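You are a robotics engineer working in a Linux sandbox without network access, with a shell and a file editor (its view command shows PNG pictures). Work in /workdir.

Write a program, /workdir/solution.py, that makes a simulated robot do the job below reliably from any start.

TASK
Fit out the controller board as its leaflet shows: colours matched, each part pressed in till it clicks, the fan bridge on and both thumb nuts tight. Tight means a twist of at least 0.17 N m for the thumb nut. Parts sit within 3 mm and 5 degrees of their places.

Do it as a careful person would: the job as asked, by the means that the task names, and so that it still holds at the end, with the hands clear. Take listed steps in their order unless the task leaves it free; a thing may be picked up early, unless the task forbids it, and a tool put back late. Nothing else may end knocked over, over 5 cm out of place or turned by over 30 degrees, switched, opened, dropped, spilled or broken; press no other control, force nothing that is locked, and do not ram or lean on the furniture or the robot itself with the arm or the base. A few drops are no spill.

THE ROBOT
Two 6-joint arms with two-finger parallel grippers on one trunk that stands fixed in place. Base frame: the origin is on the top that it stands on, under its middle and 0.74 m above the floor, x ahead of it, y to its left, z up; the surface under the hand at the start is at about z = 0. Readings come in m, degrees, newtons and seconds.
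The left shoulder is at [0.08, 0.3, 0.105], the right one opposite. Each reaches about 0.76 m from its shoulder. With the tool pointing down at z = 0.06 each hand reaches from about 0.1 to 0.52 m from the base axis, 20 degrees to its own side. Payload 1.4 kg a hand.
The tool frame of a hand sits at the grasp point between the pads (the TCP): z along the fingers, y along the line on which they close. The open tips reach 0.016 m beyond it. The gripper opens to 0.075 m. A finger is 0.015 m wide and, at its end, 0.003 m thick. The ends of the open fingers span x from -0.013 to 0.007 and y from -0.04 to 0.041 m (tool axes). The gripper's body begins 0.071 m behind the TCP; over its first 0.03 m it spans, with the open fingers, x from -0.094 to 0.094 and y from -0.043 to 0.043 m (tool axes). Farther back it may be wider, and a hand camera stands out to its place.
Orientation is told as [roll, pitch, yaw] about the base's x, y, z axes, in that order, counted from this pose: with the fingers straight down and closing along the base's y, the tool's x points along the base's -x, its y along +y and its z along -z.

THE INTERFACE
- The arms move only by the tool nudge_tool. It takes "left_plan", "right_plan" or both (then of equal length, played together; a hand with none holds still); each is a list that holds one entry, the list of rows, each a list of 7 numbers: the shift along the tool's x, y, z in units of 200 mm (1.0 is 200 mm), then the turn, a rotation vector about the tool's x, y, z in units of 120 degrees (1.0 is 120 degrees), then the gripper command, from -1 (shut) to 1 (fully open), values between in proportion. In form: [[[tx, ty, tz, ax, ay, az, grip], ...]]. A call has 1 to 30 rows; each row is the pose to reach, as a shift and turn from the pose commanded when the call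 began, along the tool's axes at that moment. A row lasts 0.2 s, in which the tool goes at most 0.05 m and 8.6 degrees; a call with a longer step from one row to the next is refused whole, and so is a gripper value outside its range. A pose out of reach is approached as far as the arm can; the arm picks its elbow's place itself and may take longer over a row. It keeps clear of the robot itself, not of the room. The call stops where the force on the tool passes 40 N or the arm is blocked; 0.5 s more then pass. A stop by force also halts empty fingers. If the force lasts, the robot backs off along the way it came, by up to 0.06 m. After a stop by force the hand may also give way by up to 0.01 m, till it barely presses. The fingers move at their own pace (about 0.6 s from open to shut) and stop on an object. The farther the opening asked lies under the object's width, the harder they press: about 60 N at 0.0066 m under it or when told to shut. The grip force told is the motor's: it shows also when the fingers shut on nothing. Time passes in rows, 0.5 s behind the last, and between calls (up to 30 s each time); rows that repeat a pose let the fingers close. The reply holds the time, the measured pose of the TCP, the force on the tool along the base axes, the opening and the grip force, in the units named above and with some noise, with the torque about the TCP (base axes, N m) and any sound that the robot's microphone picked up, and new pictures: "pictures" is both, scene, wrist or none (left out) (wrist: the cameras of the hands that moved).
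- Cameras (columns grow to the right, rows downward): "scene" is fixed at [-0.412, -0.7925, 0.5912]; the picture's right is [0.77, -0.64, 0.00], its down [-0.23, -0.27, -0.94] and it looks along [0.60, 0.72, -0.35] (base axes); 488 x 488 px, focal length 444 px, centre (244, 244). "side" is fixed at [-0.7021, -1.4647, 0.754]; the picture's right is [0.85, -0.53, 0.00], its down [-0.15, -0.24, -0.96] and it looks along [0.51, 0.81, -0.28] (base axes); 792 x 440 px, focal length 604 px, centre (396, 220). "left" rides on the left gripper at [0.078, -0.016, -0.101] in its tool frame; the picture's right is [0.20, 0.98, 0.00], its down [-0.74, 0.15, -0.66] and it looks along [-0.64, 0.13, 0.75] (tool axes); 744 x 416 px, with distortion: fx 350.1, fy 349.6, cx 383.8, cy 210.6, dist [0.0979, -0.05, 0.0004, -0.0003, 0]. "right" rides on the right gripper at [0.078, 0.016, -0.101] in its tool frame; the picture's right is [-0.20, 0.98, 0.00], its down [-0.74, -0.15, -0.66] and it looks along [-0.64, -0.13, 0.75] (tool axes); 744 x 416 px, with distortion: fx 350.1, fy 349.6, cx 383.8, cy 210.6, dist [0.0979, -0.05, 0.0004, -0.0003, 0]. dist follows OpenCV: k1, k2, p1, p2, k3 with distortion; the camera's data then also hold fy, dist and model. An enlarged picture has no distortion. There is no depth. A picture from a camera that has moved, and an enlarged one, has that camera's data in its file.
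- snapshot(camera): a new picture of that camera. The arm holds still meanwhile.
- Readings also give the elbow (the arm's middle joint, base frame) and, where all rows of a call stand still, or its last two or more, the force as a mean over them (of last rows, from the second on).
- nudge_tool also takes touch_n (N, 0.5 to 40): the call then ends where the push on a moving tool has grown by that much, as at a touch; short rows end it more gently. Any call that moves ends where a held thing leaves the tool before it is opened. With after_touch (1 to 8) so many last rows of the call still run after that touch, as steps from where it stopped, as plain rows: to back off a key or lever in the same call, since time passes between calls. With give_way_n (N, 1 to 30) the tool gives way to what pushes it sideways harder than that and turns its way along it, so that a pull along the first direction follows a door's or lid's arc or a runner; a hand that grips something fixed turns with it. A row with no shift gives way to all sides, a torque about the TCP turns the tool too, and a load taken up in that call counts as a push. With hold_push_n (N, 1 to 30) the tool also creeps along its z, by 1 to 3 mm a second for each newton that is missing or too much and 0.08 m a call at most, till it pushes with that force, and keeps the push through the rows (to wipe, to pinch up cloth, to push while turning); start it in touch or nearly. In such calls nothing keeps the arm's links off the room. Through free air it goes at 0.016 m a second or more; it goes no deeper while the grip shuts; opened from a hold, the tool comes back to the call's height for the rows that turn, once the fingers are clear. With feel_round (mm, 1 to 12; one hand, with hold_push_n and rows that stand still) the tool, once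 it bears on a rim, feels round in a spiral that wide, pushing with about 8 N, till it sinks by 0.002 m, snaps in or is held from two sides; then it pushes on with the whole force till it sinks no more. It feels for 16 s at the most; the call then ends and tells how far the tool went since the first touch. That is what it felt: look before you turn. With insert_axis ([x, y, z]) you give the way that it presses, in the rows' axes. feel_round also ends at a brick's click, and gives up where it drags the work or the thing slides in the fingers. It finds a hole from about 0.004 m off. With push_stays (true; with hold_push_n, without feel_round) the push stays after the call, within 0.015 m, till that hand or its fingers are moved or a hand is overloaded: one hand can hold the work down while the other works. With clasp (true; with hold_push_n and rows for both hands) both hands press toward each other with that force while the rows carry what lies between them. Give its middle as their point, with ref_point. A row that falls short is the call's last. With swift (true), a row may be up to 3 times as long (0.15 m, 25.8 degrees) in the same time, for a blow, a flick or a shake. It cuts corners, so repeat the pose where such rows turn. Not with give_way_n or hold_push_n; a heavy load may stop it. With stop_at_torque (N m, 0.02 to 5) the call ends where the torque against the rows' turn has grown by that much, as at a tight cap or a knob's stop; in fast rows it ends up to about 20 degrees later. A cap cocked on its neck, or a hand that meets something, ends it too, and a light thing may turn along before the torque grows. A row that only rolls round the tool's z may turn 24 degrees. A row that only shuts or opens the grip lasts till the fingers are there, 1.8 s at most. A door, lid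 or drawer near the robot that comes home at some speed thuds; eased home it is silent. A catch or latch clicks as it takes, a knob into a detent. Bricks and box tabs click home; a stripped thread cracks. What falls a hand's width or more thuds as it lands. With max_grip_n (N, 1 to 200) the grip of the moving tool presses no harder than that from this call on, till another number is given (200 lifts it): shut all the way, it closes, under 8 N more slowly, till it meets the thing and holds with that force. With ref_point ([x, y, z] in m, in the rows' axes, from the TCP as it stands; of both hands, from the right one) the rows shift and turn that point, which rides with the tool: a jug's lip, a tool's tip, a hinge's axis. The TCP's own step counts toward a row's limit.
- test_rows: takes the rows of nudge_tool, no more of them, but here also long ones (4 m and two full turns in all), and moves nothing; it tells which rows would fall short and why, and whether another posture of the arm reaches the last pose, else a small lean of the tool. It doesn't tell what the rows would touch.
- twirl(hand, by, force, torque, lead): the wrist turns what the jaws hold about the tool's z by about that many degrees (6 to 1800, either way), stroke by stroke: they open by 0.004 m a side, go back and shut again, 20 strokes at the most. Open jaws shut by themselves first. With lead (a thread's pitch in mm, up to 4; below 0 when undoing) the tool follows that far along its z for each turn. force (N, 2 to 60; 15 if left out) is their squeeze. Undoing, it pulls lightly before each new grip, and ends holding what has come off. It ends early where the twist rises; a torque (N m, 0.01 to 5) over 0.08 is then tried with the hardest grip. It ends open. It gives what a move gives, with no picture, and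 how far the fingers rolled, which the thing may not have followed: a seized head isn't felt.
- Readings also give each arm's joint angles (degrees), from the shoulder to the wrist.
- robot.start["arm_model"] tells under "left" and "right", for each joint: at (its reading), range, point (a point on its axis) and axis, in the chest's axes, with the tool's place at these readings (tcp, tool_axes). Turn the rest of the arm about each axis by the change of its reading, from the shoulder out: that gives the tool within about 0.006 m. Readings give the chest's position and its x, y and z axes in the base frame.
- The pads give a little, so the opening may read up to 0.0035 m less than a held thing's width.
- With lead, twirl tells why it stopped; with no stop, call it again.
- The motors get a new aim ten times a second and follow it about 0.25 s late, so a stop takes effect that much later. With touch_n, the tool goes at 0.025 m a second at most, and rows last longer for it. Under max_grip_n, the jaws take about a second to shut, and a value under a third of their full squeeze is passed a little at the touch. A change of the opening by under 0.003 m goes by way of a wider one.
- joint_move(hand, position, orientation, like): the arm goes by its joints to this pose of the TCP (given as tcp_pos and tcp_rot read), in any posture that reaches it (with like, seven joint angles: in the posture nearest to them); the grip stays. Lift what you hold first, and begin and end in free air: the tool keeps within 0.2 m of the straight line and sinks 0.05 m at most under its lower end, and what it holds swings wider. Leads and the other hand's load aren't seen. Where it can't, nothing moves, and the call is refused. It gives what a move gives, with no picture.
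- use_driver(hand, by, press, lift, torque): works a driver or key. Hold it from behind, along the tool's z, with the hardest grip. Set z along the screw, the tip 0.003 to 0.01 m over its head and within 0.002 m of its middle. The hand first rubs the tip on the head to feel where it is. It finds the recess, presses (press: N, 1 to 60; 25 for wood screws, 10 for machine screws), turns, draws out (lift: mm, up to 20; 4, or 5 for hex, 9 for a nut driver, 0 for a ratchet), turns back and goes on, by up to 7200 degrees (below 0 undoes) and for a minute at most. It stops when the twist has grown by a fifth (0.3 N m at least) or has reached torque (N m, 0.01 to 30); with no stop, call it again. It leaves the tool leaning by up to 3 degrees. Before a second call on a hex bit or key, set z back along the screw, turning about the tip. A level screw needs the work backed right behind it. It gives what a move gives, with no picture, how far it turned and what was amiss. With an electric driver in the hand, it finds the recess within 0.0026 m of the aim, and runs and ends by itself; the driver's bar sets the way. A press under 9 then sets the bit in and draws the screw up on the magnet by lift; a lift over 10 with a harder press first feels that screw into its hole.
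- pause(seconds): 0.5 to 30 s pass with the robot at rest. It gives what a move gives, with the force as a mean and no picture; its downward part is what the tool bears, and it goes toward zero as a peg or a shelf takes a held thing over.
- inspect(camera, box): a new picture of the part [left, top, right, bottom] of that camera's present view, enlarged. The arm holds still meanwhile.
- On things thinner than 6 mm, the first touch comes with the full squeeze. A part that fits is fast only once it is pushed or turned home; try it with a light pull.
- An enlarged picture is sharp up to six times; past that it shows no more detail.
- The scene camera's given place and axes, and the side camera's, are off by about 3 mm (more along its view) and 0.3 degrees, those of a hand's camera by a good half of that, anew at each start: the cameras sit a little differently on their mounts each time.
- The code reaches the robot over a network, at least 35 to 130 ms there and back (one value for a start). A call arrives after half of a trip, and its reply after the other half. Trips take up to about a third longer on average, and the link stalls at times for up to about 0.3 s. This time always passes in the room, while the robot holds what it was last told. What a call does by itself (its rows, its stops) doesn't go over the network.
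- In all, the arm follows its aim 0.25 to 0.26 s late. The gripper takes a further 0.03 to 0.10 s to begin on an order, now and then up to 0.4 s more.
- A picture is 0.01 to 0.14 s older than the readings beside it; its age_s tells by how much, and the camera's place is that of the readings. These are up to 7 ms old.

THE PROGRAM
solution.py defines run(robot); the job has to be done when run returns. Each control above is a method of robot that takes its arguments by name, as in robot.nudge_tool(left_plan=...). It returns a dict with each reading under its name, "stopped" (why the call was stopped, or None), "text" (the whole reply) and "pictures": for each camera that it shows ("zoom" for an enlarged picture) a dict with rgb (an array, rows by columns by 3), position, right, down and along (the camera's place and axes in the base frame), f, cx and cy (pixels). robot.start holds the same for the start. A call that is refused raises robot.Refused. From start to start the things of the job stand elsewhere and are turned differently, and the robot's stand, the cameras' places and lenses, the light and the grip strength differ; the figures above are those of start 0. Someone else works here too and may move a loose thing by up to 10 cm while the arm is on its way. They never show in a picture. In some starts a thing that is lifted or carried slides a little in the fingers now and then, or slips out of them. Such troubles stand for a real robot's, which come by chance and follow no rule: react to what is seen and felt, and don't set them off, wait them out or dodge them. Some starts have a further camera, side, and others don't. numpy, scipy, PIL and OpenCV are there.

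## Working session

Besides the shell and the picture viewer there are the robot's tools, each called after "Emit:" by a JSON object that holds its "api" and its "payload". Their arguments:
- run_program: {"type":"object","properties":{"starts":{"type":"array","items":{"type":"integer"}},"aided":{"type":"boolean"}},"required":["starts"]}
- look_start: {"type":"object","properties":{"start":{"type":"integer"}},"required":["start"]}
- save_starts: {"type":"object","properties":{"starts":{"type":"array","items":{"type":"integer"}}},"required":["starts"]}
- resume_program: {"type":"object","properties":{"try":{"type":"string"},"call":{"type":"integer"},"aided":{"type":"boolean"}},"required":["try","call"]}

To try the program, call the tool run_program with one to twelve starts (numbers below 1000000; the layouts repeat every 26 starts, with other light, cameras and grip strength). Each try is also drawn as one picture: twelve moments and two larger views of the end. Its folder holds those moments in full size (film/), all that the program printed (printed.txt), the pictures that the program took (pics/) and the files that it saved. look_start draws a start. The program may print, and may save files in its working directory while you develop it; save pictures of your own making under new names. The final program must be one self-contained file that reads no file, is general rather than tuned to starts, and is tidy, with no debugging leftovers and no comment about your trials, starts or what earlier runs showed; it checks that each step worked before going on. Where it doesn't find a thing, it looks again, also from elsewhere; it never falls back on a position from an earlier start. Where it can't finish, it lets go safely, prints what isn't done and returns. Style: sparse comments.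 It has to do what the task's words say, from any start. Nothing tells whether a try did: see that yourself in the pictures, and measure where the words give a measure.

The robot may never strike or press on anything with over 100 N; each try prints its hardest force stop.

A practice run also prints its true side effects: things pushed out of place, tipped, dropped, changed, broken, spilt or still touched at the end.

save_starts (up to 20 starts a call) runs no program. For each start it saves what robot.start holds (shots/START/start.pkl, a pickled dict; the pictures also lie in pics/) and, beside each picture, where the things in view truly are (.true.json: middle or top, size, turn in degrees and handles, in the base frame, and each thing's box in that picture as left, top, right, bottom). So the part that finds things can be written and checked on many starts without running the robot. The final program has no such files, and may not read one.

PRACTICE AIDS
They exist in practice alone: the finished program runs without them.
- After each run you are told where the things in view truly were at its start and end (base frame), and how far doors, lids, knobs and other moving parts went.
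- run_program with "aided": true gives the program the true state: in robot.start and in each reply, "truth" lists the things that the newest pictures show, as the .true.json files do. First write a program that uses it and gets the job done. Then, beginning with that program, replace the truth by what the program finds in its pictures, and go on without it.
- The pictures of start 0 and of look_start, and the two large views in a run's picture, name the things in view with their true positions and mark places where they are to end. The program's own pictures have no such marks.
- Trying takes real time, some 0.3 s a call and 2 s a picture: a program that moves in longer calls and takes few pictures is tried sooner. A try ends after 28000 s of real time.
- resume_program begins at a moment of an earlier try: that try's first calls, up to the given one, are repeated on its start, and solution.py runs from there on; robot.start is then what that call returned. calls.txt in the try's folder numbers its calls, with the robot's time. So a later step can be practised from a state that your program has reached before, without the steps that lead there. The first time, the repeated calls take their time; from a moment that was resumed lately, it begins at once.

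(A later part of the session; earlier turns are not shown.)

```bash
cd /workdir; cat src/a_geo.py src/b_models.py
```

```text
"""Fits out the arm controller board, guided by the hand cameras."""
import contextlib
import functools
import itertools
from collections import namedtuple

import cv2
import numpy as np
from scipy import ndimage
from scipy.optimize import least_squares
from scipy.spatial import ConvexHull
from scipy.spatial.transform import Rotation

MM = 1e-3
DEG = np.pi / 180
X, Y, Z = np.eye(3)
DOWN = np.diag([-1.0, 1.0, -1.0])


# ---------------------------------------------------------------- geometry

def unit(v):
    return v / np.maximum(np.linalg.norm(v, axis=-1, keepdims=True), 1e-12)


def cross(a, b):
    return a[..., [1, 2, 0]] * b[..., [2, 0, 1]] - a[..., [2, 0, 1]] * b[..., [1, 2, 0]]


def rot(vector):
    return cv2.Rodrigues(np.asarray(vector, float))[0]


def rotvec(matrix):
    return Rotation.from_matrix(matrix[:3, :3]).as_rotvec()


def frame(rotation=None, place=(0, 0, 0)):
    pose = np.eye(4)
    if rotation is not None:
        pose[:3, :3] = rotation
    pose[:3, 3] = place
    return pose


def inv(pose):
    return frame(pose[:3, :3].T, -pose[:3, :3].T @ pose[:3, 3])


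def apply(pose, points):
    return np.asarray(points) @ pose[:3, :3].T + pose[:3, 3]


def shifted(poses, shift):
    poses = poses.copy()
    poses[..., :3, 3] += shift
    return poses


def stepped(pose, step):
    """The pose shifted by step[:3] and turned about its own origin by step[3:]."""
    return frame(rot(step[3:]) @ pose[:3, :3], pose[:3, 3] + step[:3])


def step_between(start, end):
    return np.r_[end[:3, 3] - start[:3, 3], rotvec(end[:3, :3] @ start[:3, :3].T)]


def lever(arm):
    """Turns a step about a point into the step of a pose that lies this far from it."""
    return np.block([[np.eye(3), cross(np.eye(3), arm).T], [np.zeros((3, 3)), np.eye(3)]])


def yaw_of(pose):
    return np.arctan2(pose[1, 0], pose[0, 0])


def upright(pose):
    return pose[2, 2] > 0.9


def wrapped(angle):
    return (angle + np.pi) % (2 * np.pi) - np.pi


def nearest_rotation(matrix):
    left, _, right = np.linalg.svd(matrix)
    return left @ right


# ---------------------------------------------------------------- solids

# Mean tone, then its spread: along the streak that gloss and blur draw (x, y), across it, and in brightness.
PALETTE = {
    "wood": (0.115, 0.33, 2.95, 0.01, 0.045, 0.025, 0.25), "red": (0.63, 0.53, 2.55, 0.17, 0.09, 0.06, 0.28),
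    "blue": (-0.11, -0.37, 2.58, 0.08, 0.18, 0.05, 0.28), "yellow": (0.18, 0.85, 2.72, 0.02, 0.2, 0.045, 0.3),
    "purple": (0.29, -0.2, 2.56, 0.055, -0.13, 0.055, 0.28), "green": (-0.35, 0.3, 2.72, 0.12, 0.015, 0.055, 0.28),
    "teal": (-0.43, -0.13, 2.7, 0.15, 0.1, 0.055, 0.28), "orange": (0.48, 0.82, 2.78, 0.05, 0.13, 0.045, 0.25),
    "pcb": (-0.26, 0.15, 2.52, 0.09, 0.025, 0.05, 0.22), "black": (0.055, 0.12, 2.35, 0.015, 0.07, 0.04, 0.22),
    "pale": (0.048, 0.14, 3.02, 0.012, 0.055, 0.032, 0.22), "finger": (0.04, 0.1, 2.55, 0.012, 0.055, 0.03, 0.2),
    "steel": (0.048, 0.14, 2.92, 0.012, 0.055, 0.03, 0.45),
}
COLOUR = {name: index for index, name in enumerate(PALETTE)}


class Piece:
    """A convex solid of one colour; its corners are given in mm."""

    def __init__(self, corners, colour, bevel=0.0, traced=True):
        self.corners = np.array(corners, float) * MM
        self.colour, self.bevel, self.traced = COLOUR[colour], bevel * MM, traced
        hull = ConvexHull(self.corners)
        _, first = np.unique(hull.equations.round(6) + 0.0, axis=0, return_index=True)
        self.planes = hull.equations[first]
        normals = hull.equations[:, :3]
        self.edges = [
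            (*self.corners[np.delete(hull.simplices[i], k)], normals[i], normals[j])
            for i, row in enumerate(hull.neighbors) for k, j in enumerate(row)
            if j > i and normals[i] @ normals[j] < 0.9999]

    def placed(self, pose):
        return Piece(apply(pose, self.corners) / MM, list(PALETTE)[self.colour], self.bevel / MM, self.traced)


def prism(outline, z0, z1, colour, **options):
    return Piece([(x, y, z) for x, y in outline for z in (z0, z1)], colour, **options)


def rectangle(width, depth, x=0.0, y=0.0):
    return [(x + i * width / 2, y + j * depth / 2) for i, j in ((1, 1), (-1, 1), (-1, -1), (1, -1))]


def box(width, depth, z0, z1, colour, x=0.0, y=0.0, **options):
    return prism(rectangle(width, depth, x, y), z0, z1, colour, **options)


def disc(diameter, z0, z1, colour, x=0.0, y=0.0, sides=12, **options):
    angles = np.arange(sides) * 2 * np.pi / sides
    radius = diameter / 2 * 3 / (1 + 2 * np.cos(np.pi / sides))
    outline = np.c_[x + radius * np.cos(angles), y + radius * np.sin(angles)]
    return prism(outline, z0, z1, colour, **options)


def keyed_foot(width, depth, height, key, colour):
    outline = rectangle(width, depth)[1:] + [(width / 2, depth / 2 - key), (width / 2 - key, depth / 2)]
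    return prism(outline, 0, height, colour)


def socket(width, depth, z0, z1, colour, x=0.0, y=0.0, wall=2.6, lead=1.1):
    """Four walls whose tops slope inward; width and depth are the outer sizes."""
    outer = rectangle(width, depth, x, y)
    inner = rectangle(width - 2 * wall, depth - 2 * wall, x, y)
    return [Piece([(*outer[k], z) for k in (i - 1, i) for z in (z0, z1)]
                  + [(*inner[k], z) for k in (i - 1, i) for z in (z0, z1 - lead)], colour)
            for i in range(4)]


class Shape:
    """A rigid union of pieces, with points along its edges for tracking."""

    def __init__(self, pieces, spacing=1.5):
        self.pieces = pieces
        self.planes = np.tile([0.0, 0, 0, -1], (len(pieces), max(len(p.planes) for p in pieces), 1))
        for row, piece in zip(self.planes, pieces):
            row[:len(piece.planes)] = piece.planes
        self.colours = np.array([p.colour for p in pieces])
        self.centres = np.array([(p.corners.min(0) + p.corners.max(0)) / 2 for p in pieces])
        self.radii = np.array([np.linalg.norm(p.corners - c, axis=1).max()
                               for p, c in zip(pieces, self.centres)])
        self.core = max(pieces, key=lambda p: np.ptp(p.corners, axis=0).prod()).planes
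        self.corners = np.vstack([p.corners for p in pieces])
        self.centre = (self.corners.min(0) + self.corners.max(0)) / 2
        self.radius = np.linalg.norm(self.corners - self.centre, axis=1).max()
        rows = []
        for piece in pieces:
            for a, b, n1, n2 in piece.edges:
                length = np.linalg.norm(b - a)
                count = int(round(length / (spacing * MM) + 0.3))
                rows += [np.r_[a + (b - a) * (k + 0.5) / count, (b - a) / length, n1, n2,
                               piece.bevel, piece.traced, piece.colour] for k in range(count)]
        rows = np.array(rows)
        self.trace = rows[rows[:, 13] > 0]

    def back_to_front(self, eye):
        """The order in which to paint the pieces, judged by the faces of the largest one."""
        heights = self.centres @ self.core[:, :3].T + self.core[:, 3]
        facing = np.sign(self.core[:, :3] @ eye + self.core[:, 3])[heights.argmax(1)]
        return np.argsort(np.maximum(heights.max(1), 0) * facing)

    def skin(self, spacing):
        """Points all over the pieces' surfaces, about that many mm apart."""
        points = []
        for piece in self.pieces:
            for triangle in piece.corners[ConvexHull(piece.corners).simplices]:
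                count = int(np.ptp(triangle, axis=0).max() / (spacing * MM) * 2) + 1
                points += [np.array([i, j, count - i - j]) @ triangle / count
                           for i in range(count + 1) for j in range(count + 1 - i)]
        points = np.vstack([self.corners, points])
        _, first = np.unique(np.round(points / (spacing * MM)), axis=0, return_index=True)
        return np.vstack([np.unique(self.corners, axis=0), points[first]])

    def cast(self, origin, rays):
        """Distance, colour and face normal of each unit ray's first hit."""
        reach, colour, normal = np.full(len(rays), np.inf), np.zeros(len(rays), int), np.zeros(rays.shape)
        to_centres = self.centres - origin
        miss = (to_centres ** 2).sum(1) - np.maximum(rays @ to_centres.T, 0) ** 2
        ray, piece = np.nonzero(miss < self.radii ** 2)
        height = (self.planes[..., :3] @ origin + self.planes[..., 3])[piece]
        slope = np.einsum("pfk,pk->pf", self.planes[piece, :, :3], rays[ray])
        crossing = -height / np.where(np.abs(slope) < 1e-9, 1e-9, slope)
        entries = np.where(slope <= -1e-9, crossing, -np.inf)
        entry = entries.max(1)
        hit = np.flatnonzero((entry < np.where(slope > -1e-9, crossing, np.inf).min(1)) & (entry > 0))
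        hit = hit[np.argsort(-entry[hit])]
        reach[ray[hit]] = entry[hit]
        colour[ray[hit]] = self.colours[piece[hit]]
        normal[ray[hit]] = self.planes[piece[hit], entries[hit].argmax(1), :3]
        return reach, colour, normal


def cast(bodies, origin, rays):
    """First hits among (shape, pose) bodies: distance, colour, normal and the body's index."""
    reach, colour = np.full(len(rays), np.inf), np.zeros(len(rays), int)
    normal, owner = np.zeros(rays.shape), np.full(len(rays), -1)
    for index, (shape, pose) in enumerate(bodies):
        to_centre = apply(pose, shape.centre) - origin
        near = np.flatnonzero(to_centre @ to_centre - np.maximum(rays @ to_centre, 0) ** 2 < shape.radius ** 2)
        if len(near):
            far, tint, face = shape.cast(apply(inv(pose), origin), rays[near] @ pose[:3, :3])
            first = far < reach[near]
            near = near[first]
            reach[near], colour[near], owner[near] = far[first], tint[first], index
            normal[near] = face[first] @ pose[:3, :3].T
    return reach, colour, normal, owner


# ---------------------------------------------------------------- the kit and the gripper

PCB_TOP = 12.0
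FOOT = 7.6
RIM = 6.9
STANDOFF = 38.2
STUD = 10.3
DRIVER_COLOURS = ("red", "blue", "yellow", "purple")
FUSE_COLOURS = ("red", "blue", "yellow")
COLUMNS = (-69, -23, 23, 69)
FUSE_COLUMNS = (38, 66, 94)
STUD_PLACES = ((-102, 44), (102, 44))


class Kind:
    """A kind of part. Its grips are boxes (width, depth, z0, z1, x) in mm that the jaws may take."""

    def __init__(self, name, colour, pieces, grips, symmetry=1, spacing=1.0):
        self.name, self.colour, self.symmetry = name, COLOUR[colour], symmetry
        self.shape = Shape(pieces, spacing)
        self.grips = np.array(grips, float) * MM
        self.turns = np.array([frame(rot(Z * 2 * np.pi * k / symmetry)) for k in range(symmetry)])
        self.rests = self._rests()

    def _rests(self):
        """The poses in which the part can lie on the table, the upright one first."""
        corners = self.shape.corners
        weight = np.average(self.shape.centres, 0, [np.ptp(piece.corners, axis=0).prod() for piece in self.shape.pieces])
        rests = [np.eye(4)]
        for plane in ConvexHull(corners).equations:
            rest = frame(Rotation.align_vectors(-Z, plane[:3])[0].as_matrix(), -plane[3] * Z)
            placed = apply(rest, corners) / MM
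            base = cv2.convexHull(np.float32(placed[placed[:, 2] < 0.3, :2]))
            steady = cv2.pointPolygonTest(base, tuple(apply(rest, weight)[:2] / MM), True) > 1.2
            if steady and all(rest[2, :3] @ (other @ turn)[2, :3] < 0.97 for other in rests for turn in self.turns):
                rests.append(rest)
        return rests


def driver(colour):
    top = FOOT + 10.3
    return Kind(f"{colour} driver module", colour, [
        keyed_foot(18, 28, FOOT, 4.2, "black"), box(23, 33, FOOT, top, colour, bevel=0.6),
        *socket(19.2, 19.2, top, top + 3.9, colour, y=5, wall=2.25, lead=1.0),
        box(10.3, 10.3, top, top + 0.1, "pale", y=5), disc(6.5, top, top + 1.3, "pale", y=-11.1),
    ], [(23, 33, 10, top, 0)])


def heat_sink(colour):
    fins = [box(1.15, 14, 4.6, 17, colour, x=3.21 * k) for k in range(-2, 3)]
    return Kind(f"{colour} heat sink", colour, [box(14, 14, 0, 4.6, colour, bevel=0.3)] + fins,
                [(14, 14, 6.7, 17, 0)], symmetry=2)


def fuse(colour):
    label = box(6, 10, 28.6, 28.65, "wood", traced=False)
    return Kind(f"{colour} fuse", colour, [box(6, 24, 0, FOOT, "pale"), box(9, 29, FOOT, 28.6, colour, bevel=0.6), label],
                [(9, 29, 13, 28.6, 0)], symmetry=2)


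DRIVERS = [driver(colour) for colour in DRIVER_COLOURS]
HEAT_SINKS = [heat_sink(colour) for colour in DRIVER_COLOURS]
FUSES = [fuse(colour) for colour in FUSE_COLOURS]
TERMINAL = Kind("terminal block", "green", [
    keyed_foot(20, 11, FOOT, 3.5, "green"), box(23, 13.8, FOOT, 20.5, "green", bevel=0.5),
    *(disc(3.7, 20.5, 20.7, "pale", 5.12 * (k - 1.5), 1.6, sides=8) for k in range(4)),
    *(box(3, 0.2, 10.4, 15.2, "black", 5.12 * (k - 1.5), -6.93) for k in range(4)),
], [(23, 13.8, 10, 20.5, 0)], spacing=0.8)
PROCESSOR = Kind("processor module", "teal", [
    keyed_foot(46, 16, FOOT, 4, "black"), box(52, 22, FOOT, 16.2, "teal", bevel=0.6),
    box(22, 16, 16.2, 19, "pale", x=5, bevel=0.3), box(7.3, 9.2, 16.2, 19.3, "pale", x=-22.5, bevel=0.5),
], [(52, 22, 9.7, 16.2, 0)])
RELAY = Kind("relay", "orange", [
    keyed_foot(22, 22, FOOT, 4, "black"), box(26, 26, FOOT, 31.7, "orange", bevel=0.6),
    disc(4, 31.7, 31.9, "black", 8.2, 8.2, sides=8),
], [(26, 26, 15, 31.7, 0)])
BRIDGE = Kind("fan bridge", "black", [box(222, 40, 0, 2.4, "pale")] + [piece for side in (-1, 1) for piece in (
    box(39.7, 39.7, 2.4, 14, "black", 46 * side, bevel=0.6), disc(16.2, 14, 14.3, "pale", 46 * side, sides=16),
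    disc(7, 2.4, 2.45, "black", 102 * side))],
    [(39.7, 39.7, 5, 14, 46 * side) for side in (-1, 1)], symmetry=2, spacing=2.0)
NUT = Kind("thumb nut", "steel", [
    disc(24.5, 0, 12.3, "wood", sides=24, traced=False), disc(24.2, 12.3, 12.4, "steel", sides=24),
    disc(6.8, 12.4, 12.45, "black", traced=False),
], [(24.5, 24.5, 3.5, 12.4, 0)], symmetry=24)
BRIDGE.rests = BRIDGE.rests[:1]
KINDS = DRIVERS + HEAT_SINKS + [TERMINAL, PROCESSOR, RELAY] + FUSES + [BRIDGE, NUT]


def board_pieces():
    """The empty board: x to the right, y to the back, the origin on top of its middle."""
    pieces = [box(231.7, 151.6, -PCB_TOP, -3, "black"), box(224, 144, -3, 0, "pcb")]
    for x, colour in zip(COLUMNS, DRIVER_COLOURS):
        pieces += [box(31.2, 41.4, 0, 0.05, colour, x, 44), *socket(23.8, 33.8, 0, RIM, "black", x, 44),
                   *socket(25.8, 16.8, 0, RIM, "green", x, -52)]
    for x, colour in zip(FUSE_COLUMNS, FUSE_COLOURS):
        pieces += [box(19.2, 36.3, 0, 0.05, colour, x, -8), *socket(11.8, 29.8, 0, RIM, "black", x, -8)]
    pieces += socket(51.8, 21.8, 0, RIM, "black", -66, -8) + socket(27.8, 27.8, 0, RIM, "pale", -4, -8)
    for x, y in STUD_PLACES:
        pieces += [disc(10.8, 0, STANDOFF, "yellow", x, y), disc(6, STANDOFF, STANDOFF + STUD, "pale", x, y),
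                   disc(8, 0, 7.6, "black", x, -56), disc(6.4, 7.6, 7.7, "pale", x, -56),
                   box(22, 23.6, -PCB_TOP, 2 - PCB_TOP, "pale", 127 * np.sign(x)),
                   disc(9, 2 - PCB_TOP, 5 - PCB_TOP, "pale", 127 * np.sign(x), traced=False)]
    return pieces


def finger_pieces(side, sections, **options):
    """Sections are (z, least x, thickness, set-back of the inner face); side is +1 or -1."""
    rings = [[(x, side * y, z) for x, y in ((6.1, back), (6.1, thick), (least, back / 2), (least, back / 2 + 1))]
             for z, least, thick, back in sections]
    return [Piece(a + b, "finger", **options) for a, b in zip(rings, rings[1:])]


FINGER_ENDS = ((14.6, -5.6, 2.9, 0), (-9.6, -25.4, 7, 1.4), (-27.2, -42.2, 13.7, 2.9))
FINGER_ROOTS = ((-27.2, -43, 14, 2), (-42, -70, 22, 0), (-52, -98, 27, 0), (-70, -98, 27, 0))
BOARD = Kind("controller board", "pcb", board_pieces(), [], spacing=2.5)
FINGERS = {side: Shape(finger_pieces(side, FINGER_ENDS) + finger_pieces(side, FINGER_ROOTS, traced=False), 1.5)
           for side in (-1, 1)}
PALM = Shape([box(104, 86, -90, -64, "finger", x=-46), disc(60, -200, -90, "finger", x=-44, sides=8)], 6)
ARM_FOOT = Shape([box(76, 204, 0, 20, "finger"), disc(80, 20, 70, "finger")], 50)
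MAST = np.array([-0.03, 0.0, 0.0])
CAMERA_CASE = Shape([box(34, 80, -128, -93, "finger", x=86)], 6)
```

```bash
cd /workdir; cat src/c_track.py src/d_kin.py src/e_arm.py
```

```text
# ---------------------------------------------------------------- pictures and edge tracking

TONE_AXES = np.array([[0.707, -0.707, 0], [0.408, 0.408, -0.816], [0.2, 0.2, 0.2]], np.float32).T


def tone(rgb):
    """Two log-chroma values and a weakened log-brightness."""
    return np.log(np.asarray(rgb, np.float32) + 12) @ TONE_AXES


TONES, STREAKS, SPREADS = np.split(np.float32(list(PALETTE.values())), [3, 5], axis=1)
STREAK_LENGTHS = np.linalg.norm(STREAKS, axis=1)
WOOD_RGB = np.array([190, 160, 115])


def camera_frame(picture):
    axes = np.array([picture["right"], picture["down"], picture["along"]]).T
    return frame(nearest_rotation(axes), picture["position"])


class View:
    """A colour-balanced picture with its lens and its camera's pose in the room."""

    def __init__(self, picture, pose, gains, gripper=()):
        self.image = picture["rgb"].astype(np.float32) * np.float32(gains)
        self.size = np.array(self.image.shape[1::-1])
        self.focal = np.array([picture["f"], picture.get("fy", picture["f"])])
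        self.centre = np.array([picture["cx"], picture["cy"]]) - 0.5
        self.lens = np.array(picture.get("dist", np.zeros(5)), float)
        self.pose = pose
        self.open = ~self.covered(gripper, 4)

    def covered(self, bodies, stride):
        """Where the bodies show, a little generously, at every so many pixels."""
        counts = self.size[::-1] // stride + 1
        pixels = np.indices(counts).reshape(2, -1).T[:, ::-1] * float(stride)
        hits = np.isfinite(cast(bodies, self.pose[:3, 3], self.rays(pixels))[0])
        return ndimage.binary_dilation(hits.reshape(counts), iterations=2)

    def _bend(self, flat):
        k1, k2, p1, p2, _ = self.lens
        x, y = flat[..., 0], flat[..., 1]
        r2 = np.minimum(x * x + y * y, 2.0)
        radial = flat * (k1 * r2 + k2 * r2 * r2)[..., None]
        return radial + np.stack([2 * p1 * x * y + p2 * (r2 + 2 * x * x), p1 * (r2 + 2 * y * y) + 2 * p2 * x * y], -1)

    def project(self, points):
        local = apply(inv(self.pose), points)
        flat = local[..., :2] / np.maximum(local[..., 2:], 1e-3)
        return (flat + self._bend(flat)) * self.focal + self.centre

    def rays(self, pixels):
        bent = flat = (pixels - self.centre) / self.focal
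        for _ in range(4 if self.lens.any() else 0):
            flat = bent - self._bend(flat)
        return unit(np.concatenate([flat, np.ones_like(flat[..., :1])], -1)) @ self.pose[:3, :3].T

    def inside(self, pixels, margin=3):
        return ((pixels > margin) & (pixels < self.size - 1 - margin)).all(-1)

    def sees(self, pixels):
        cells = np.clip(pixels / 4 + 0.5, 0, self.size // 4).astype(int)
        return self.inside(pixels) & self.open[cells[..., 1], cells[..., 0]]

    def sample(self, pixels):
        return cv2.remap(self.image, np.float32(pixels), None, cv2.INTER_LINEAR, borderMode=cv2.BORDER_REPLICATE)

    def pixel_size(self, point):
        return np.linalg.norm(point - self.pose[:3, 3]) / self.focal[0]


def strangeness(tones, colours):
    """The squared distance of the tones from the palette's colours, in units of their spread."""
    x, y, light = np.moveaxis(tones - TONES[colours], -1, 0)
    cosine, sine = np.moveaxis(STREAKS[colours], -1, 0) / STREAK_LENGTHS[colours]
    return (((x * cosine + y * sine) / STREAK_LENGTHS[colours]) ** 2
            + ((x * sine - y * cosine) / SPREADS[colours, 0]) ** 2 + (light / SPREADS[colours, 1]) ** 2)


def likeness(tones, colours):
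    return (1 + strangeness(tones, colours) / 20) ** -2


class Outline:
    """The edges of a body that a view should show, with the colours on their two sides."""

    def __init__(self, view, shape, pose, others):
        self.view = view
        rows, turn, eye = shape.trace, pose[:3, :3], view.pose[:3, 3]
        sight = unit(rows[:, :3] - apply(inv(pose), eye))
        n1, n2 = rows[:, 6:9], rows[:, 9:12]
        front1, front2 = (n1 * sight).sum(1) < 0, (n2 * sight).sum(1) < 0
        rim = front1 != front2
        keep = rim | (front1 & ((n1 * n2).sum(1) < 0.8))
        keep &= view.inside(view.project(apply(pose, rows[:, :3])))
        keep &= np.abs((rows[:, 3:6] * sight).sum(1)) < 0.97
        rows, sight, n1, n2, rim = rows[keep], sight[keep], n1[keep], n2[keep], rim[keep]
        outward = unit(cross(rows[:, 3:6], sight))
        outward *= np.sign((outward * (n1 + n2)).sum(1) + 1e-9)[:, None]
        sharp = apply(pose, rows[:, :3])
        pixels = view.project(sharp)
        tangent = unit(view.project(sharp + rows[:, 3:6] @ turn.T * 1e-4) - pixels)
        normals = np.c_[tangent[:, 1], -tangent[:, 0]]
        normals *= np.sign(((view.project(sharp + outward @ turn.T * 1e-4) - pixels) * normals).sum(1))[:, None]
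        aside = np.clip(0.5 * MM / view.pixel_size(apply(pose, shape.centre)), 1.2, 3.0)
        rays = view.rays(np.vstack([pixels, pixels - aside * normals, pixels + aside * normals]))
        reach, colour, face, _ = (np.split(a, 3) for a in cast([(shape, pose)] + others, eye, rays))
        depth = np.linalg.norm(sharp - eye, axis=1)
        stepped_back = np.minimum(reach[2], 9) > depth + 3 * MM
        shaded = ((face[1] * face[2]).sum(1) < 0.8) | stepped_back
        keep = (reach[0] > depth - 0.4 * MM) & (np.abs(reach[1] - depth) < 4 * MM) & (reach[2] > depth - 4 * MM)
        keep &= (colour[1] != colour[2]) | shaded
        rounded = rows[:, :3] + rows[:, 12:13] * (np.where(rim[:, None], outward, unit(n1 + n2)) - n1 - n2)
        self.points, self.normals = rounded[keep], normals[keep]
        self.inner, self.outer = colour[1][keep], colour[2][keep]

    def search(self, pose, span):
        """Looks across each edge for its place; gives the pixels found and their weights."""
        view, count = self.view, len(self.points)
        if not count:
            return np.zeros((0, 2)), np.zeros(0)
        world = apply(pose, self.points)
        span = max(span / view.pixel_size(world.mean(0)), 2.0)
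        stride = max(span / 12, 0.75)
        half = int(np.ceil(span / stride))
        offsets = np.arange(-half - 3, half + 4) * stride
        pixels = view.project(world)
        colours = view.sample(pixels[:, None] + offsets[:, None] * self.normals[:, None])
        tones = tone(colours)
        change = (tones[:, 1:-5] + tones[:, 2:-4] - tones[:, 4:-2] - tones[:, 5:-1]) / 2
        expected = TONES[self.inner] - TONES[self.outer]
        same = (self.inner == self.outer)[:, None]
        contrast = np.where(same, np.abs(change[..., 2]), (change * unit(expected)[:, None]).sum(2))
        contrast = np.clip(contrast / np.where(same, 0.35, 0.1 + 0.5 * np.linalg.norm(expected, axis=1)[:, None]), 0, 1.5)
        match = ((0.1 + 0.9 * likeness(tones[:, :-6], self.inner[:, None]))
                 * (0.4 + 0.6 * likeness(tones[:, 6:], self.outer[:, None])))
        score = contrast * match
        best = (score * np.exp(-0.7 * (offsets[3:-3] / span) ** 2)).argmax(1)
        rows = np.arange(count)[:, None]
        window = colours[rows, best[:, None] + np.arange(7)]
        slope = (np.diff(window, axis=1) * unit(window[:, 5] - window[:, 1])[:, None]).sum(2)
        slope = np.maximum(slope - 0.3 * slope.max(1, keepdims=True), 0) ** 2 + 1e-9
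        found = offsets[best + 3] + stride * (slope @ (np.arange(6) - 2.5)) / slope.sum(1)
        weights = np.minimum(score[rows[:, 0], best], 1.0) * view.inside(pixels)
        return pixels + found[:, None] * self.normals, np.where(weights > 0.08, weights, 0)

    def errors(self, pose, pixels):
        """The distances to the pixels found, in metres, and how a step of the pose changes them."""
        view = self.view
        world = apply(pose, self.points)
        local = apply(inv(view.pose), world)
        scale = local[:, 2] / view.focal[0]
        errors = ((pixels - view.project(world)) * self.normals).sum(1) * scale
        push = np.c_[self.normals, -(self.normals * local[:, :2]).sum(1) / local[:, 2]] @ view.pose[:3, :3].T
        return errors, np.c_[push, cross(world - pose[:3, 3], push)], scale


class Fit:
    """A body's pose, drawn from a guess onto the edges in the views."""

    def __init__(self, views, shape, guess, doubt, others=(), spans=(4, 2, 1, 0.6), axes=np.eye(6), start=None):
        self.pose, self.quality, self.count = guess if start is None else start, 0.0, 0
        prior = axes @ np.diag(1 / np.square(doubt)) @ axes.T
        self.information = np.zeros((6, 6))
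        traced_at = None
        for span in np.array(spans) * MM:
            if traced_at is None or np.abs(step_between(traced_at, self.pose) * [1, 1, 1, .03, .03, .03]).max() > MM:
                outlines = [Outline(view, shape, self.pose, list(others)) for view in views]
                outlines, traced_at = [o for o in outlines if len(o.points)], self.pose
            if not outlines:
                return
            found = [o.search(self.pose, span) for o in outlines]
            strength = np.concatenate([weights for _, weights in found])
            for softness in (0.6, 0.3, 0.2):
                errors, slopes, scale = map(np.concatenate, zip(*(
                    o.errors(self.pose, pixels) for o, (pixels, _) in zip(outlines, found))))
                noise = 0.1 * MM + 0.5 * scale
                agreement = 1 / (1 + (errors / np.maximum(softness * span, noise)) ** 2) ** 2
                weights = strength * agreement / (3 * np.maximum(0.1 * span, noise)) ** 2
                self.information = slopes.T @ (slopes * weights[:, None])
                pull = slopes.T @ (weights * errors) - prior @ step_between(guess, self.pose)
                self.pose = stepped(self.pose, np.linalg.solve(self.information + prior, pull))
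            marked = np.concatenate([o.inner != o.outer for o in outlines])
            close = (strength > 0.15) & (np.abs(errors) < 0.25 * MM + scale)
            self.count = int(close.sum())
            self.quality = (close * np.where(marked, 1, 0.2)).sum() / (np.where(marked, 1, 0.2).sum() + 3)
            self.outlines, self.found = outlines, found


# ---------------------------------------------------------------- arm kinematics

SHOULDER = np.array([0.02, 0.105])
UPPER_ARM = 0.264
FOREARM = np.array([0.245, 0.06])
WRIST_LINK = 0.074
WRIST_TO_TCP = np.array([0.044, 0.0, 0.1663])
HAND_AT_ZERO = np.array([[0.0, 0, 1], [0, 1, 0], [-1, 0, 0]])
JOINT_RANGE = np.array([[-140, -88, 2, -88, 2, -118], [140, 118, 175, 88, 178, 118]]) * DEG
UNFOLDED = np.array([-5, 90, 85, 90]) * DEG
JOINT_STIFFNESS = np.array([80.0, 80, 80, 10, 10, 10])


def spin(axis, angles):
    """Rotation matrices about a coordinate axis."""
    i, j = (axis + 1) % 3, (axis + 2) % 3
    turn = np.zeros(np.shape(angles) + (3, 3))
    turn[..., axis, axis] = 1
    turn[..., i, i] = turn[..., j, j] = np.cos(angles)
    turn[..., j, i] = np.sin(angles)
    turn[..., i, j] = -turn[..., j, i]
    return turn


def links(joints):
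    """Points on the six joint axes, the axes, and the tool's pose."""
    q1, q2, q3, q4, q5, q6 = np.moveaxis(joints, -1, 0)
    turret = spin(2, q1)
    upper = turret @ spin(1, q2)
    fore = upper @ spin(1, q3 - np.pi / 2)
    pitch = fore @ spin(1, q4)
    swing = pitch @ spin(2, np.pi / 2 - q5)
    hand = swing @ spin(0, q6) @ HAND_AT_ZERO
    shoulder = turret @ [SHOULDER[0], 0, SHOULDER[1]]
    elbow = shoulder + upper[..., 2] * UPPER_ARM
    knuckle = elbow + fore @ [FOREARM[0], 0, FOREARM[1]]
    wrist = knuckle + pitch[..., 0] * WRIST_LINK
    pose = np.zeros(hand.shape[:-2] + (4, 4))
    pose[..., :3, :3], pose[..., :3, 3], pose[..., 3, 3] = hand, wrist + hand @ WRIST_TO_TCP, 1
    points = np.stack([0 * shoulder, shoulder, elbow, knuckle, wrist, wrist], -2)
    axes = np.stack([turret[..., 2], upper[..., 1], fore[..., 1], pitch[..., 1], -swing[..., 2], swing[..., 0]], -2)
    return points, axes, pose


def forward(joints):
    return links(joints)[2]


def jacobian(joints):
    points, axes, pose = links(joints)
    return np.hstack([cross(axes, pose[:3, 3] - points), axes]).T


def inverse(poses):
    """Elbow-up joint angles of tool poses; a pose beyond reach gives a straight arm."""
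    hand = poses[..., :3, :3]
    wrist = poses[..., :3, 3] - hand @ WRIST_TO_TCP
    q1 = np.arctan2(wrist[..., 1], wrist[..., 0])
    hand = spin(2, -q1) @ hand
    swing = -np.arcsin(np.clip(hand[..., 1, 2], -1, 1))
    pitch = np.arctan2(-hand[..., 2, 2], hand[..., 0, 2])
    rolled = spin(2, swing) @ spin(1, -pitch) @ hand
    out = np.hypot(wrist[..., 0], wrist[..., 1]) - WRIST_LINK * np.cos(pitch) - SHOULDER[0]
    up = wrist[..., 2] + WRIST_LINK * np.sin(pitch) - SHOULDER[1]
    fore = np.hypot(*FOREARM)
    bend = np.arccos(np.clip((out ** 2 + up ** 2 - UPPER_ARM ** 2 - fore ** 2) / (2 * UPPER_ARM * fore), -1, 1))
    q2 = np.arctan2(out, up) - np.arctan2(fore * np.sin(bend), UPPER_ARM + fore * np.cos(bend))
    q3 = bend + np.arctan2(FOREARM[1], FOREARM[0])
    return np.stack([q1, q2, q3, pitch - q2 - q3 + np.pi / 2, swing + np.pi / 2,
                     np.arctan2(rolled[..., 2, 1], rolled[..., 1, 1])], -1)


# ---------------------------------------------------------------- one arm and its camera

WIDE_OPEN = 0.075
JOINT_PLAY = np.array([0.3, 0.65, -0.6, 0.35, 0.35, 0.35]) * DEG
JOINT_SAG = np.array([0, 0.08, 0.15, 0.05, 0, 0]) * DEG
SHAKE = (3, -2.5, 2, -1.6, 1.3, -1, 0.6, 0)


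class Halted(Exception):
    """A move ended early."""


class Shot:
    """A picture with what is needed to place it again after a new calibration."""

    def __init__(self, arm, picture):
        self.arm, self.picture, self.joints, self.gap = arm, picture, arm.joints, arm.gap
        self.mount = inv(arm.reading) @ camera_frame(picture)

    def tool(self):
        return self.arm.pose_at(self.joints)

    def camera(self):
        return self.tool() @ shifted(self.mount, self.arm.mount_error)

    def view(self):
        return View(self.picture, self.camera(), self.arm.gains, self.gripper())

    def gripper(self, gap=None):
        tool, half = self.tool(), (gap or self.gap) / 2
        return [(FINGERS[side], tool @ frame(place=Y * side * half)) for side in FINGERS] + [(PALM, tool)]


class Arm:
    """Joint angles are as the motors read them; poses are true ones, as far as calibrated."""

    def __init__(self, robot, side):
        self.robot, self.side, self.sign = robot, side, 1 if side == "left" else -1
        self.foot = frame(place=(0.06, 0.3 * self.sign, 0))
        self.stand, self.offsets, self.hand = self.foot, np.zeros(6), np.eye(4)
        self.mount_error, self.gains = np.zeros(3), np.ones(3)
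        self.opening = WIDE_OPEN
        self.read(robot.start)
        self.first_shot = Shot(self, robot.start["pictures"][side])
        self.aim, self.adrift = self.joints, True

    def read(self, reply):
        turn = Rotation.from_euler("xyz", reply[f"{self.side}_tcp_rot"], degrees=True).as_matrix()
        self.reading = frame(turn @ DOWN, reply[f"{self.side}_tcp_pos"])
        self.joints = inverse(inv(self.foot) @ self.reading)
        self.gap = reply[f"{self.side}_finger_gap"]
        self.twist = reply[f"{self.side}_wrist_torque"][2]
        self.reply = reply

    def posture(self, degrees):
        """Joint angles given for the right arm, mirrored for the left."""
        joints = np.array(degrees, float)
        return (joints if self.sign < 0 else joints * [-1, 1, 1, 1, -1, -1] + [0, 0, 0, 0, 180, 0]) * DEG

    def pose_at(self, joints):
        return self.stand @ forward(joints + self.offsets) @ self.hand

    def joints_for(self, poses):
        return inverse(inv(self.stand) @ poses @ inv(self.hand)) - self.offsets

    @property
    def pose(self):
        return self.pose_at(self.joints)

    def anchor(self):
        """Makes the commanded pose known again by commanding the present one."""
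        if self.adrift:
            self.aim = np.clip(self.joints, JOINT_RANGE[0] + DEG / 2, JOINT_RANGE[1] - DEG / 2)
            pose = self.foot @ forward(self.aim)
            angles = Rotation.from_matrix(pose[:3, :3] @ DOWN).as_euler("xyz", degrees=True)
            with contextlib.suppress(self.robot.Refused):
                self.read(self.robot.joint_move(hand=self.side, position=pose[:3, 3].tolist(), orientation=angles.tolist(),
                                                like=list(self.reply[f"{self.side}_joint angles"])))
                self.adrift = False

    def rows(self, path):
        """The rows of one call through these joint angles, from the present aim."""
        rows, turn = [], np.zeros(3)
        for step in inv(forward(self.aim)) @ forward(np.array(path)):
            turn = min((rotvec(step) - laps * 2 * np.pi * unit(rotvec(step)) for laps in (0, 1)),
                       key=lambda choice: np.linalg.norm(choice - turn))
            rows.append([*step[:3, 3] / 0.2, *turn / (120 * DEG), 2 * self.opening / WIDE_OPEN - 1])
        return np.array(rows)

    def allows(self, stations):
        """False if the robot finds that these joint angles, as read or as they truly are, bring it too near itself."""
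        self.anchor()
        path = np.array(stations)[np.unique(np.linspace(0, len(stations) - 1, 30).astype(int))]
        for offsets in (0, self.offsets):
            with contextlib.suppress(self.robot.Refused):
                verdict = self.robot.test_rows(**{f"{self.side}_plan": [self.rows(path + offsets).tolist()]})["text"]
                dev("   ", verdict[:200])  #dev
                if "would meet" in verdict:
                    return False
        return True

    def divide(self, stations, pace):
        """Joint angles for each row through the stations, at most pace apart."""
        path, last = [], self.aim
        for station in np.clip(np.reshape(stations, (-1, 6)), JOINT_RANGE[0] + DEG / 2, JOINT_RANGE[1] - DEG / 2):
            poses = forward(np.linspace(last, station, 7))
            steps = np.array([step_between(a, b) for a, b in zip(poses, poses[1:])])
            share = max(np.linalg.norm(steps[:, :3], axis=1).max() / pace,
                        np.linalg.norm(steps[:, 3:], axis=1).max() / (8 * DEG))
            path += list(np.linspace(last, station, int(6 * share) + 2)[1:])
            last = station
        return path

    def play(self, stations, pace=0.04, **options):
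        """Moves through the joint angles; gives the replies' text."""
        self.anchor()
        path, text = self.divide(stations, pace), ""
        while path:
            turns = np.abs(np.array(path[:30]) - self.aim).sum(1)
            count = max(1, int(np.cumprod(turns < 170 * DEG).sum()))
            plan = {f"{self.side}_plan": [self.rows(path[:count]).tolist()]}
            self.read(self.robot.nudge_tool(pictures="none", **plan, **options))
            self.aim, path, text = path[count - 1], path[count:], text + self.reply["text"]
            if self.reply["stopped"] or "out of reach" in self.reply["text"]:
                self.adrift = True
                raise Halted(self.reply["stopped"] or "out of reach")
        return text

    def line(self, start, end, step=0.01):
        """Joint angles along a straight line of the tool."""
        change = step_between(start, end)
        count = int(np.linalg.norm(change[:3]) / step) + 1
        return list(self.joints_for(np.array([stepped(start, change * k / count) for k in range(1, count + 1)])))

    def settling(self, joints, strength=1.0):
        """A dying shake that takes the joints' friction out of where the arm comes to rest."""
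        return [joints - JOINT_SAG + JOINT_PLAY * swing * strength for swing in SHAKE]

    def home_in(self, lead, joints):
        """Moves through the lead to the joint angles, and shakes again while the tool rests off its mark."""
        aim = joints
        for _ in range(3):
            self.play(lead + self.settling(aim, 0.75))
            miss = (self.pose - self.pose_at(joints))[:3, 3]
            if not 1.3 * MM < np.linalg.norm(miss * [0.6, 0.6, 1]) < 6 * MM:
                break
            lead, aim = [], aim - (self.joints - joints) / 2
        return miss

    def pushing(self, joints, force):
        """The aim that makes the tool at these joint angles push with this force."""
        return joints + jacobian(joints + self.offsets)[:3].T @ force / JOINT_STIFFNESS

    def grip(self, opening, **options):
        self.opening = opening
        return self.play([self.joints if self.adrift else self.aim] * 3, **options)

    def snapshot(self):
        return Shot(self, self.robot.snapshot(camera=self.side)["pictures"][self.side])

    def zoom(self, point, radius):
        """An enlarged shot of the ball round the point."""
        whole = self.first_shot
        view = View(whole.picture, self.pose @ shifted(whole.mount, self.mount_error), self.gains)
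        half = view.size / 2 * np.clip(radius / view.pixel_size(point) / (view.size[1] / 2), 0.2, 0.9)
        middle = np.clip(view.project(point), half, view.size - half)
        corners = [int(value) for value in (*(middle - half), *(middle + half))]
        return Shot(self, self.robot.inspect(camera=self.side, box=corners)["pictures"]["zoom"])
```

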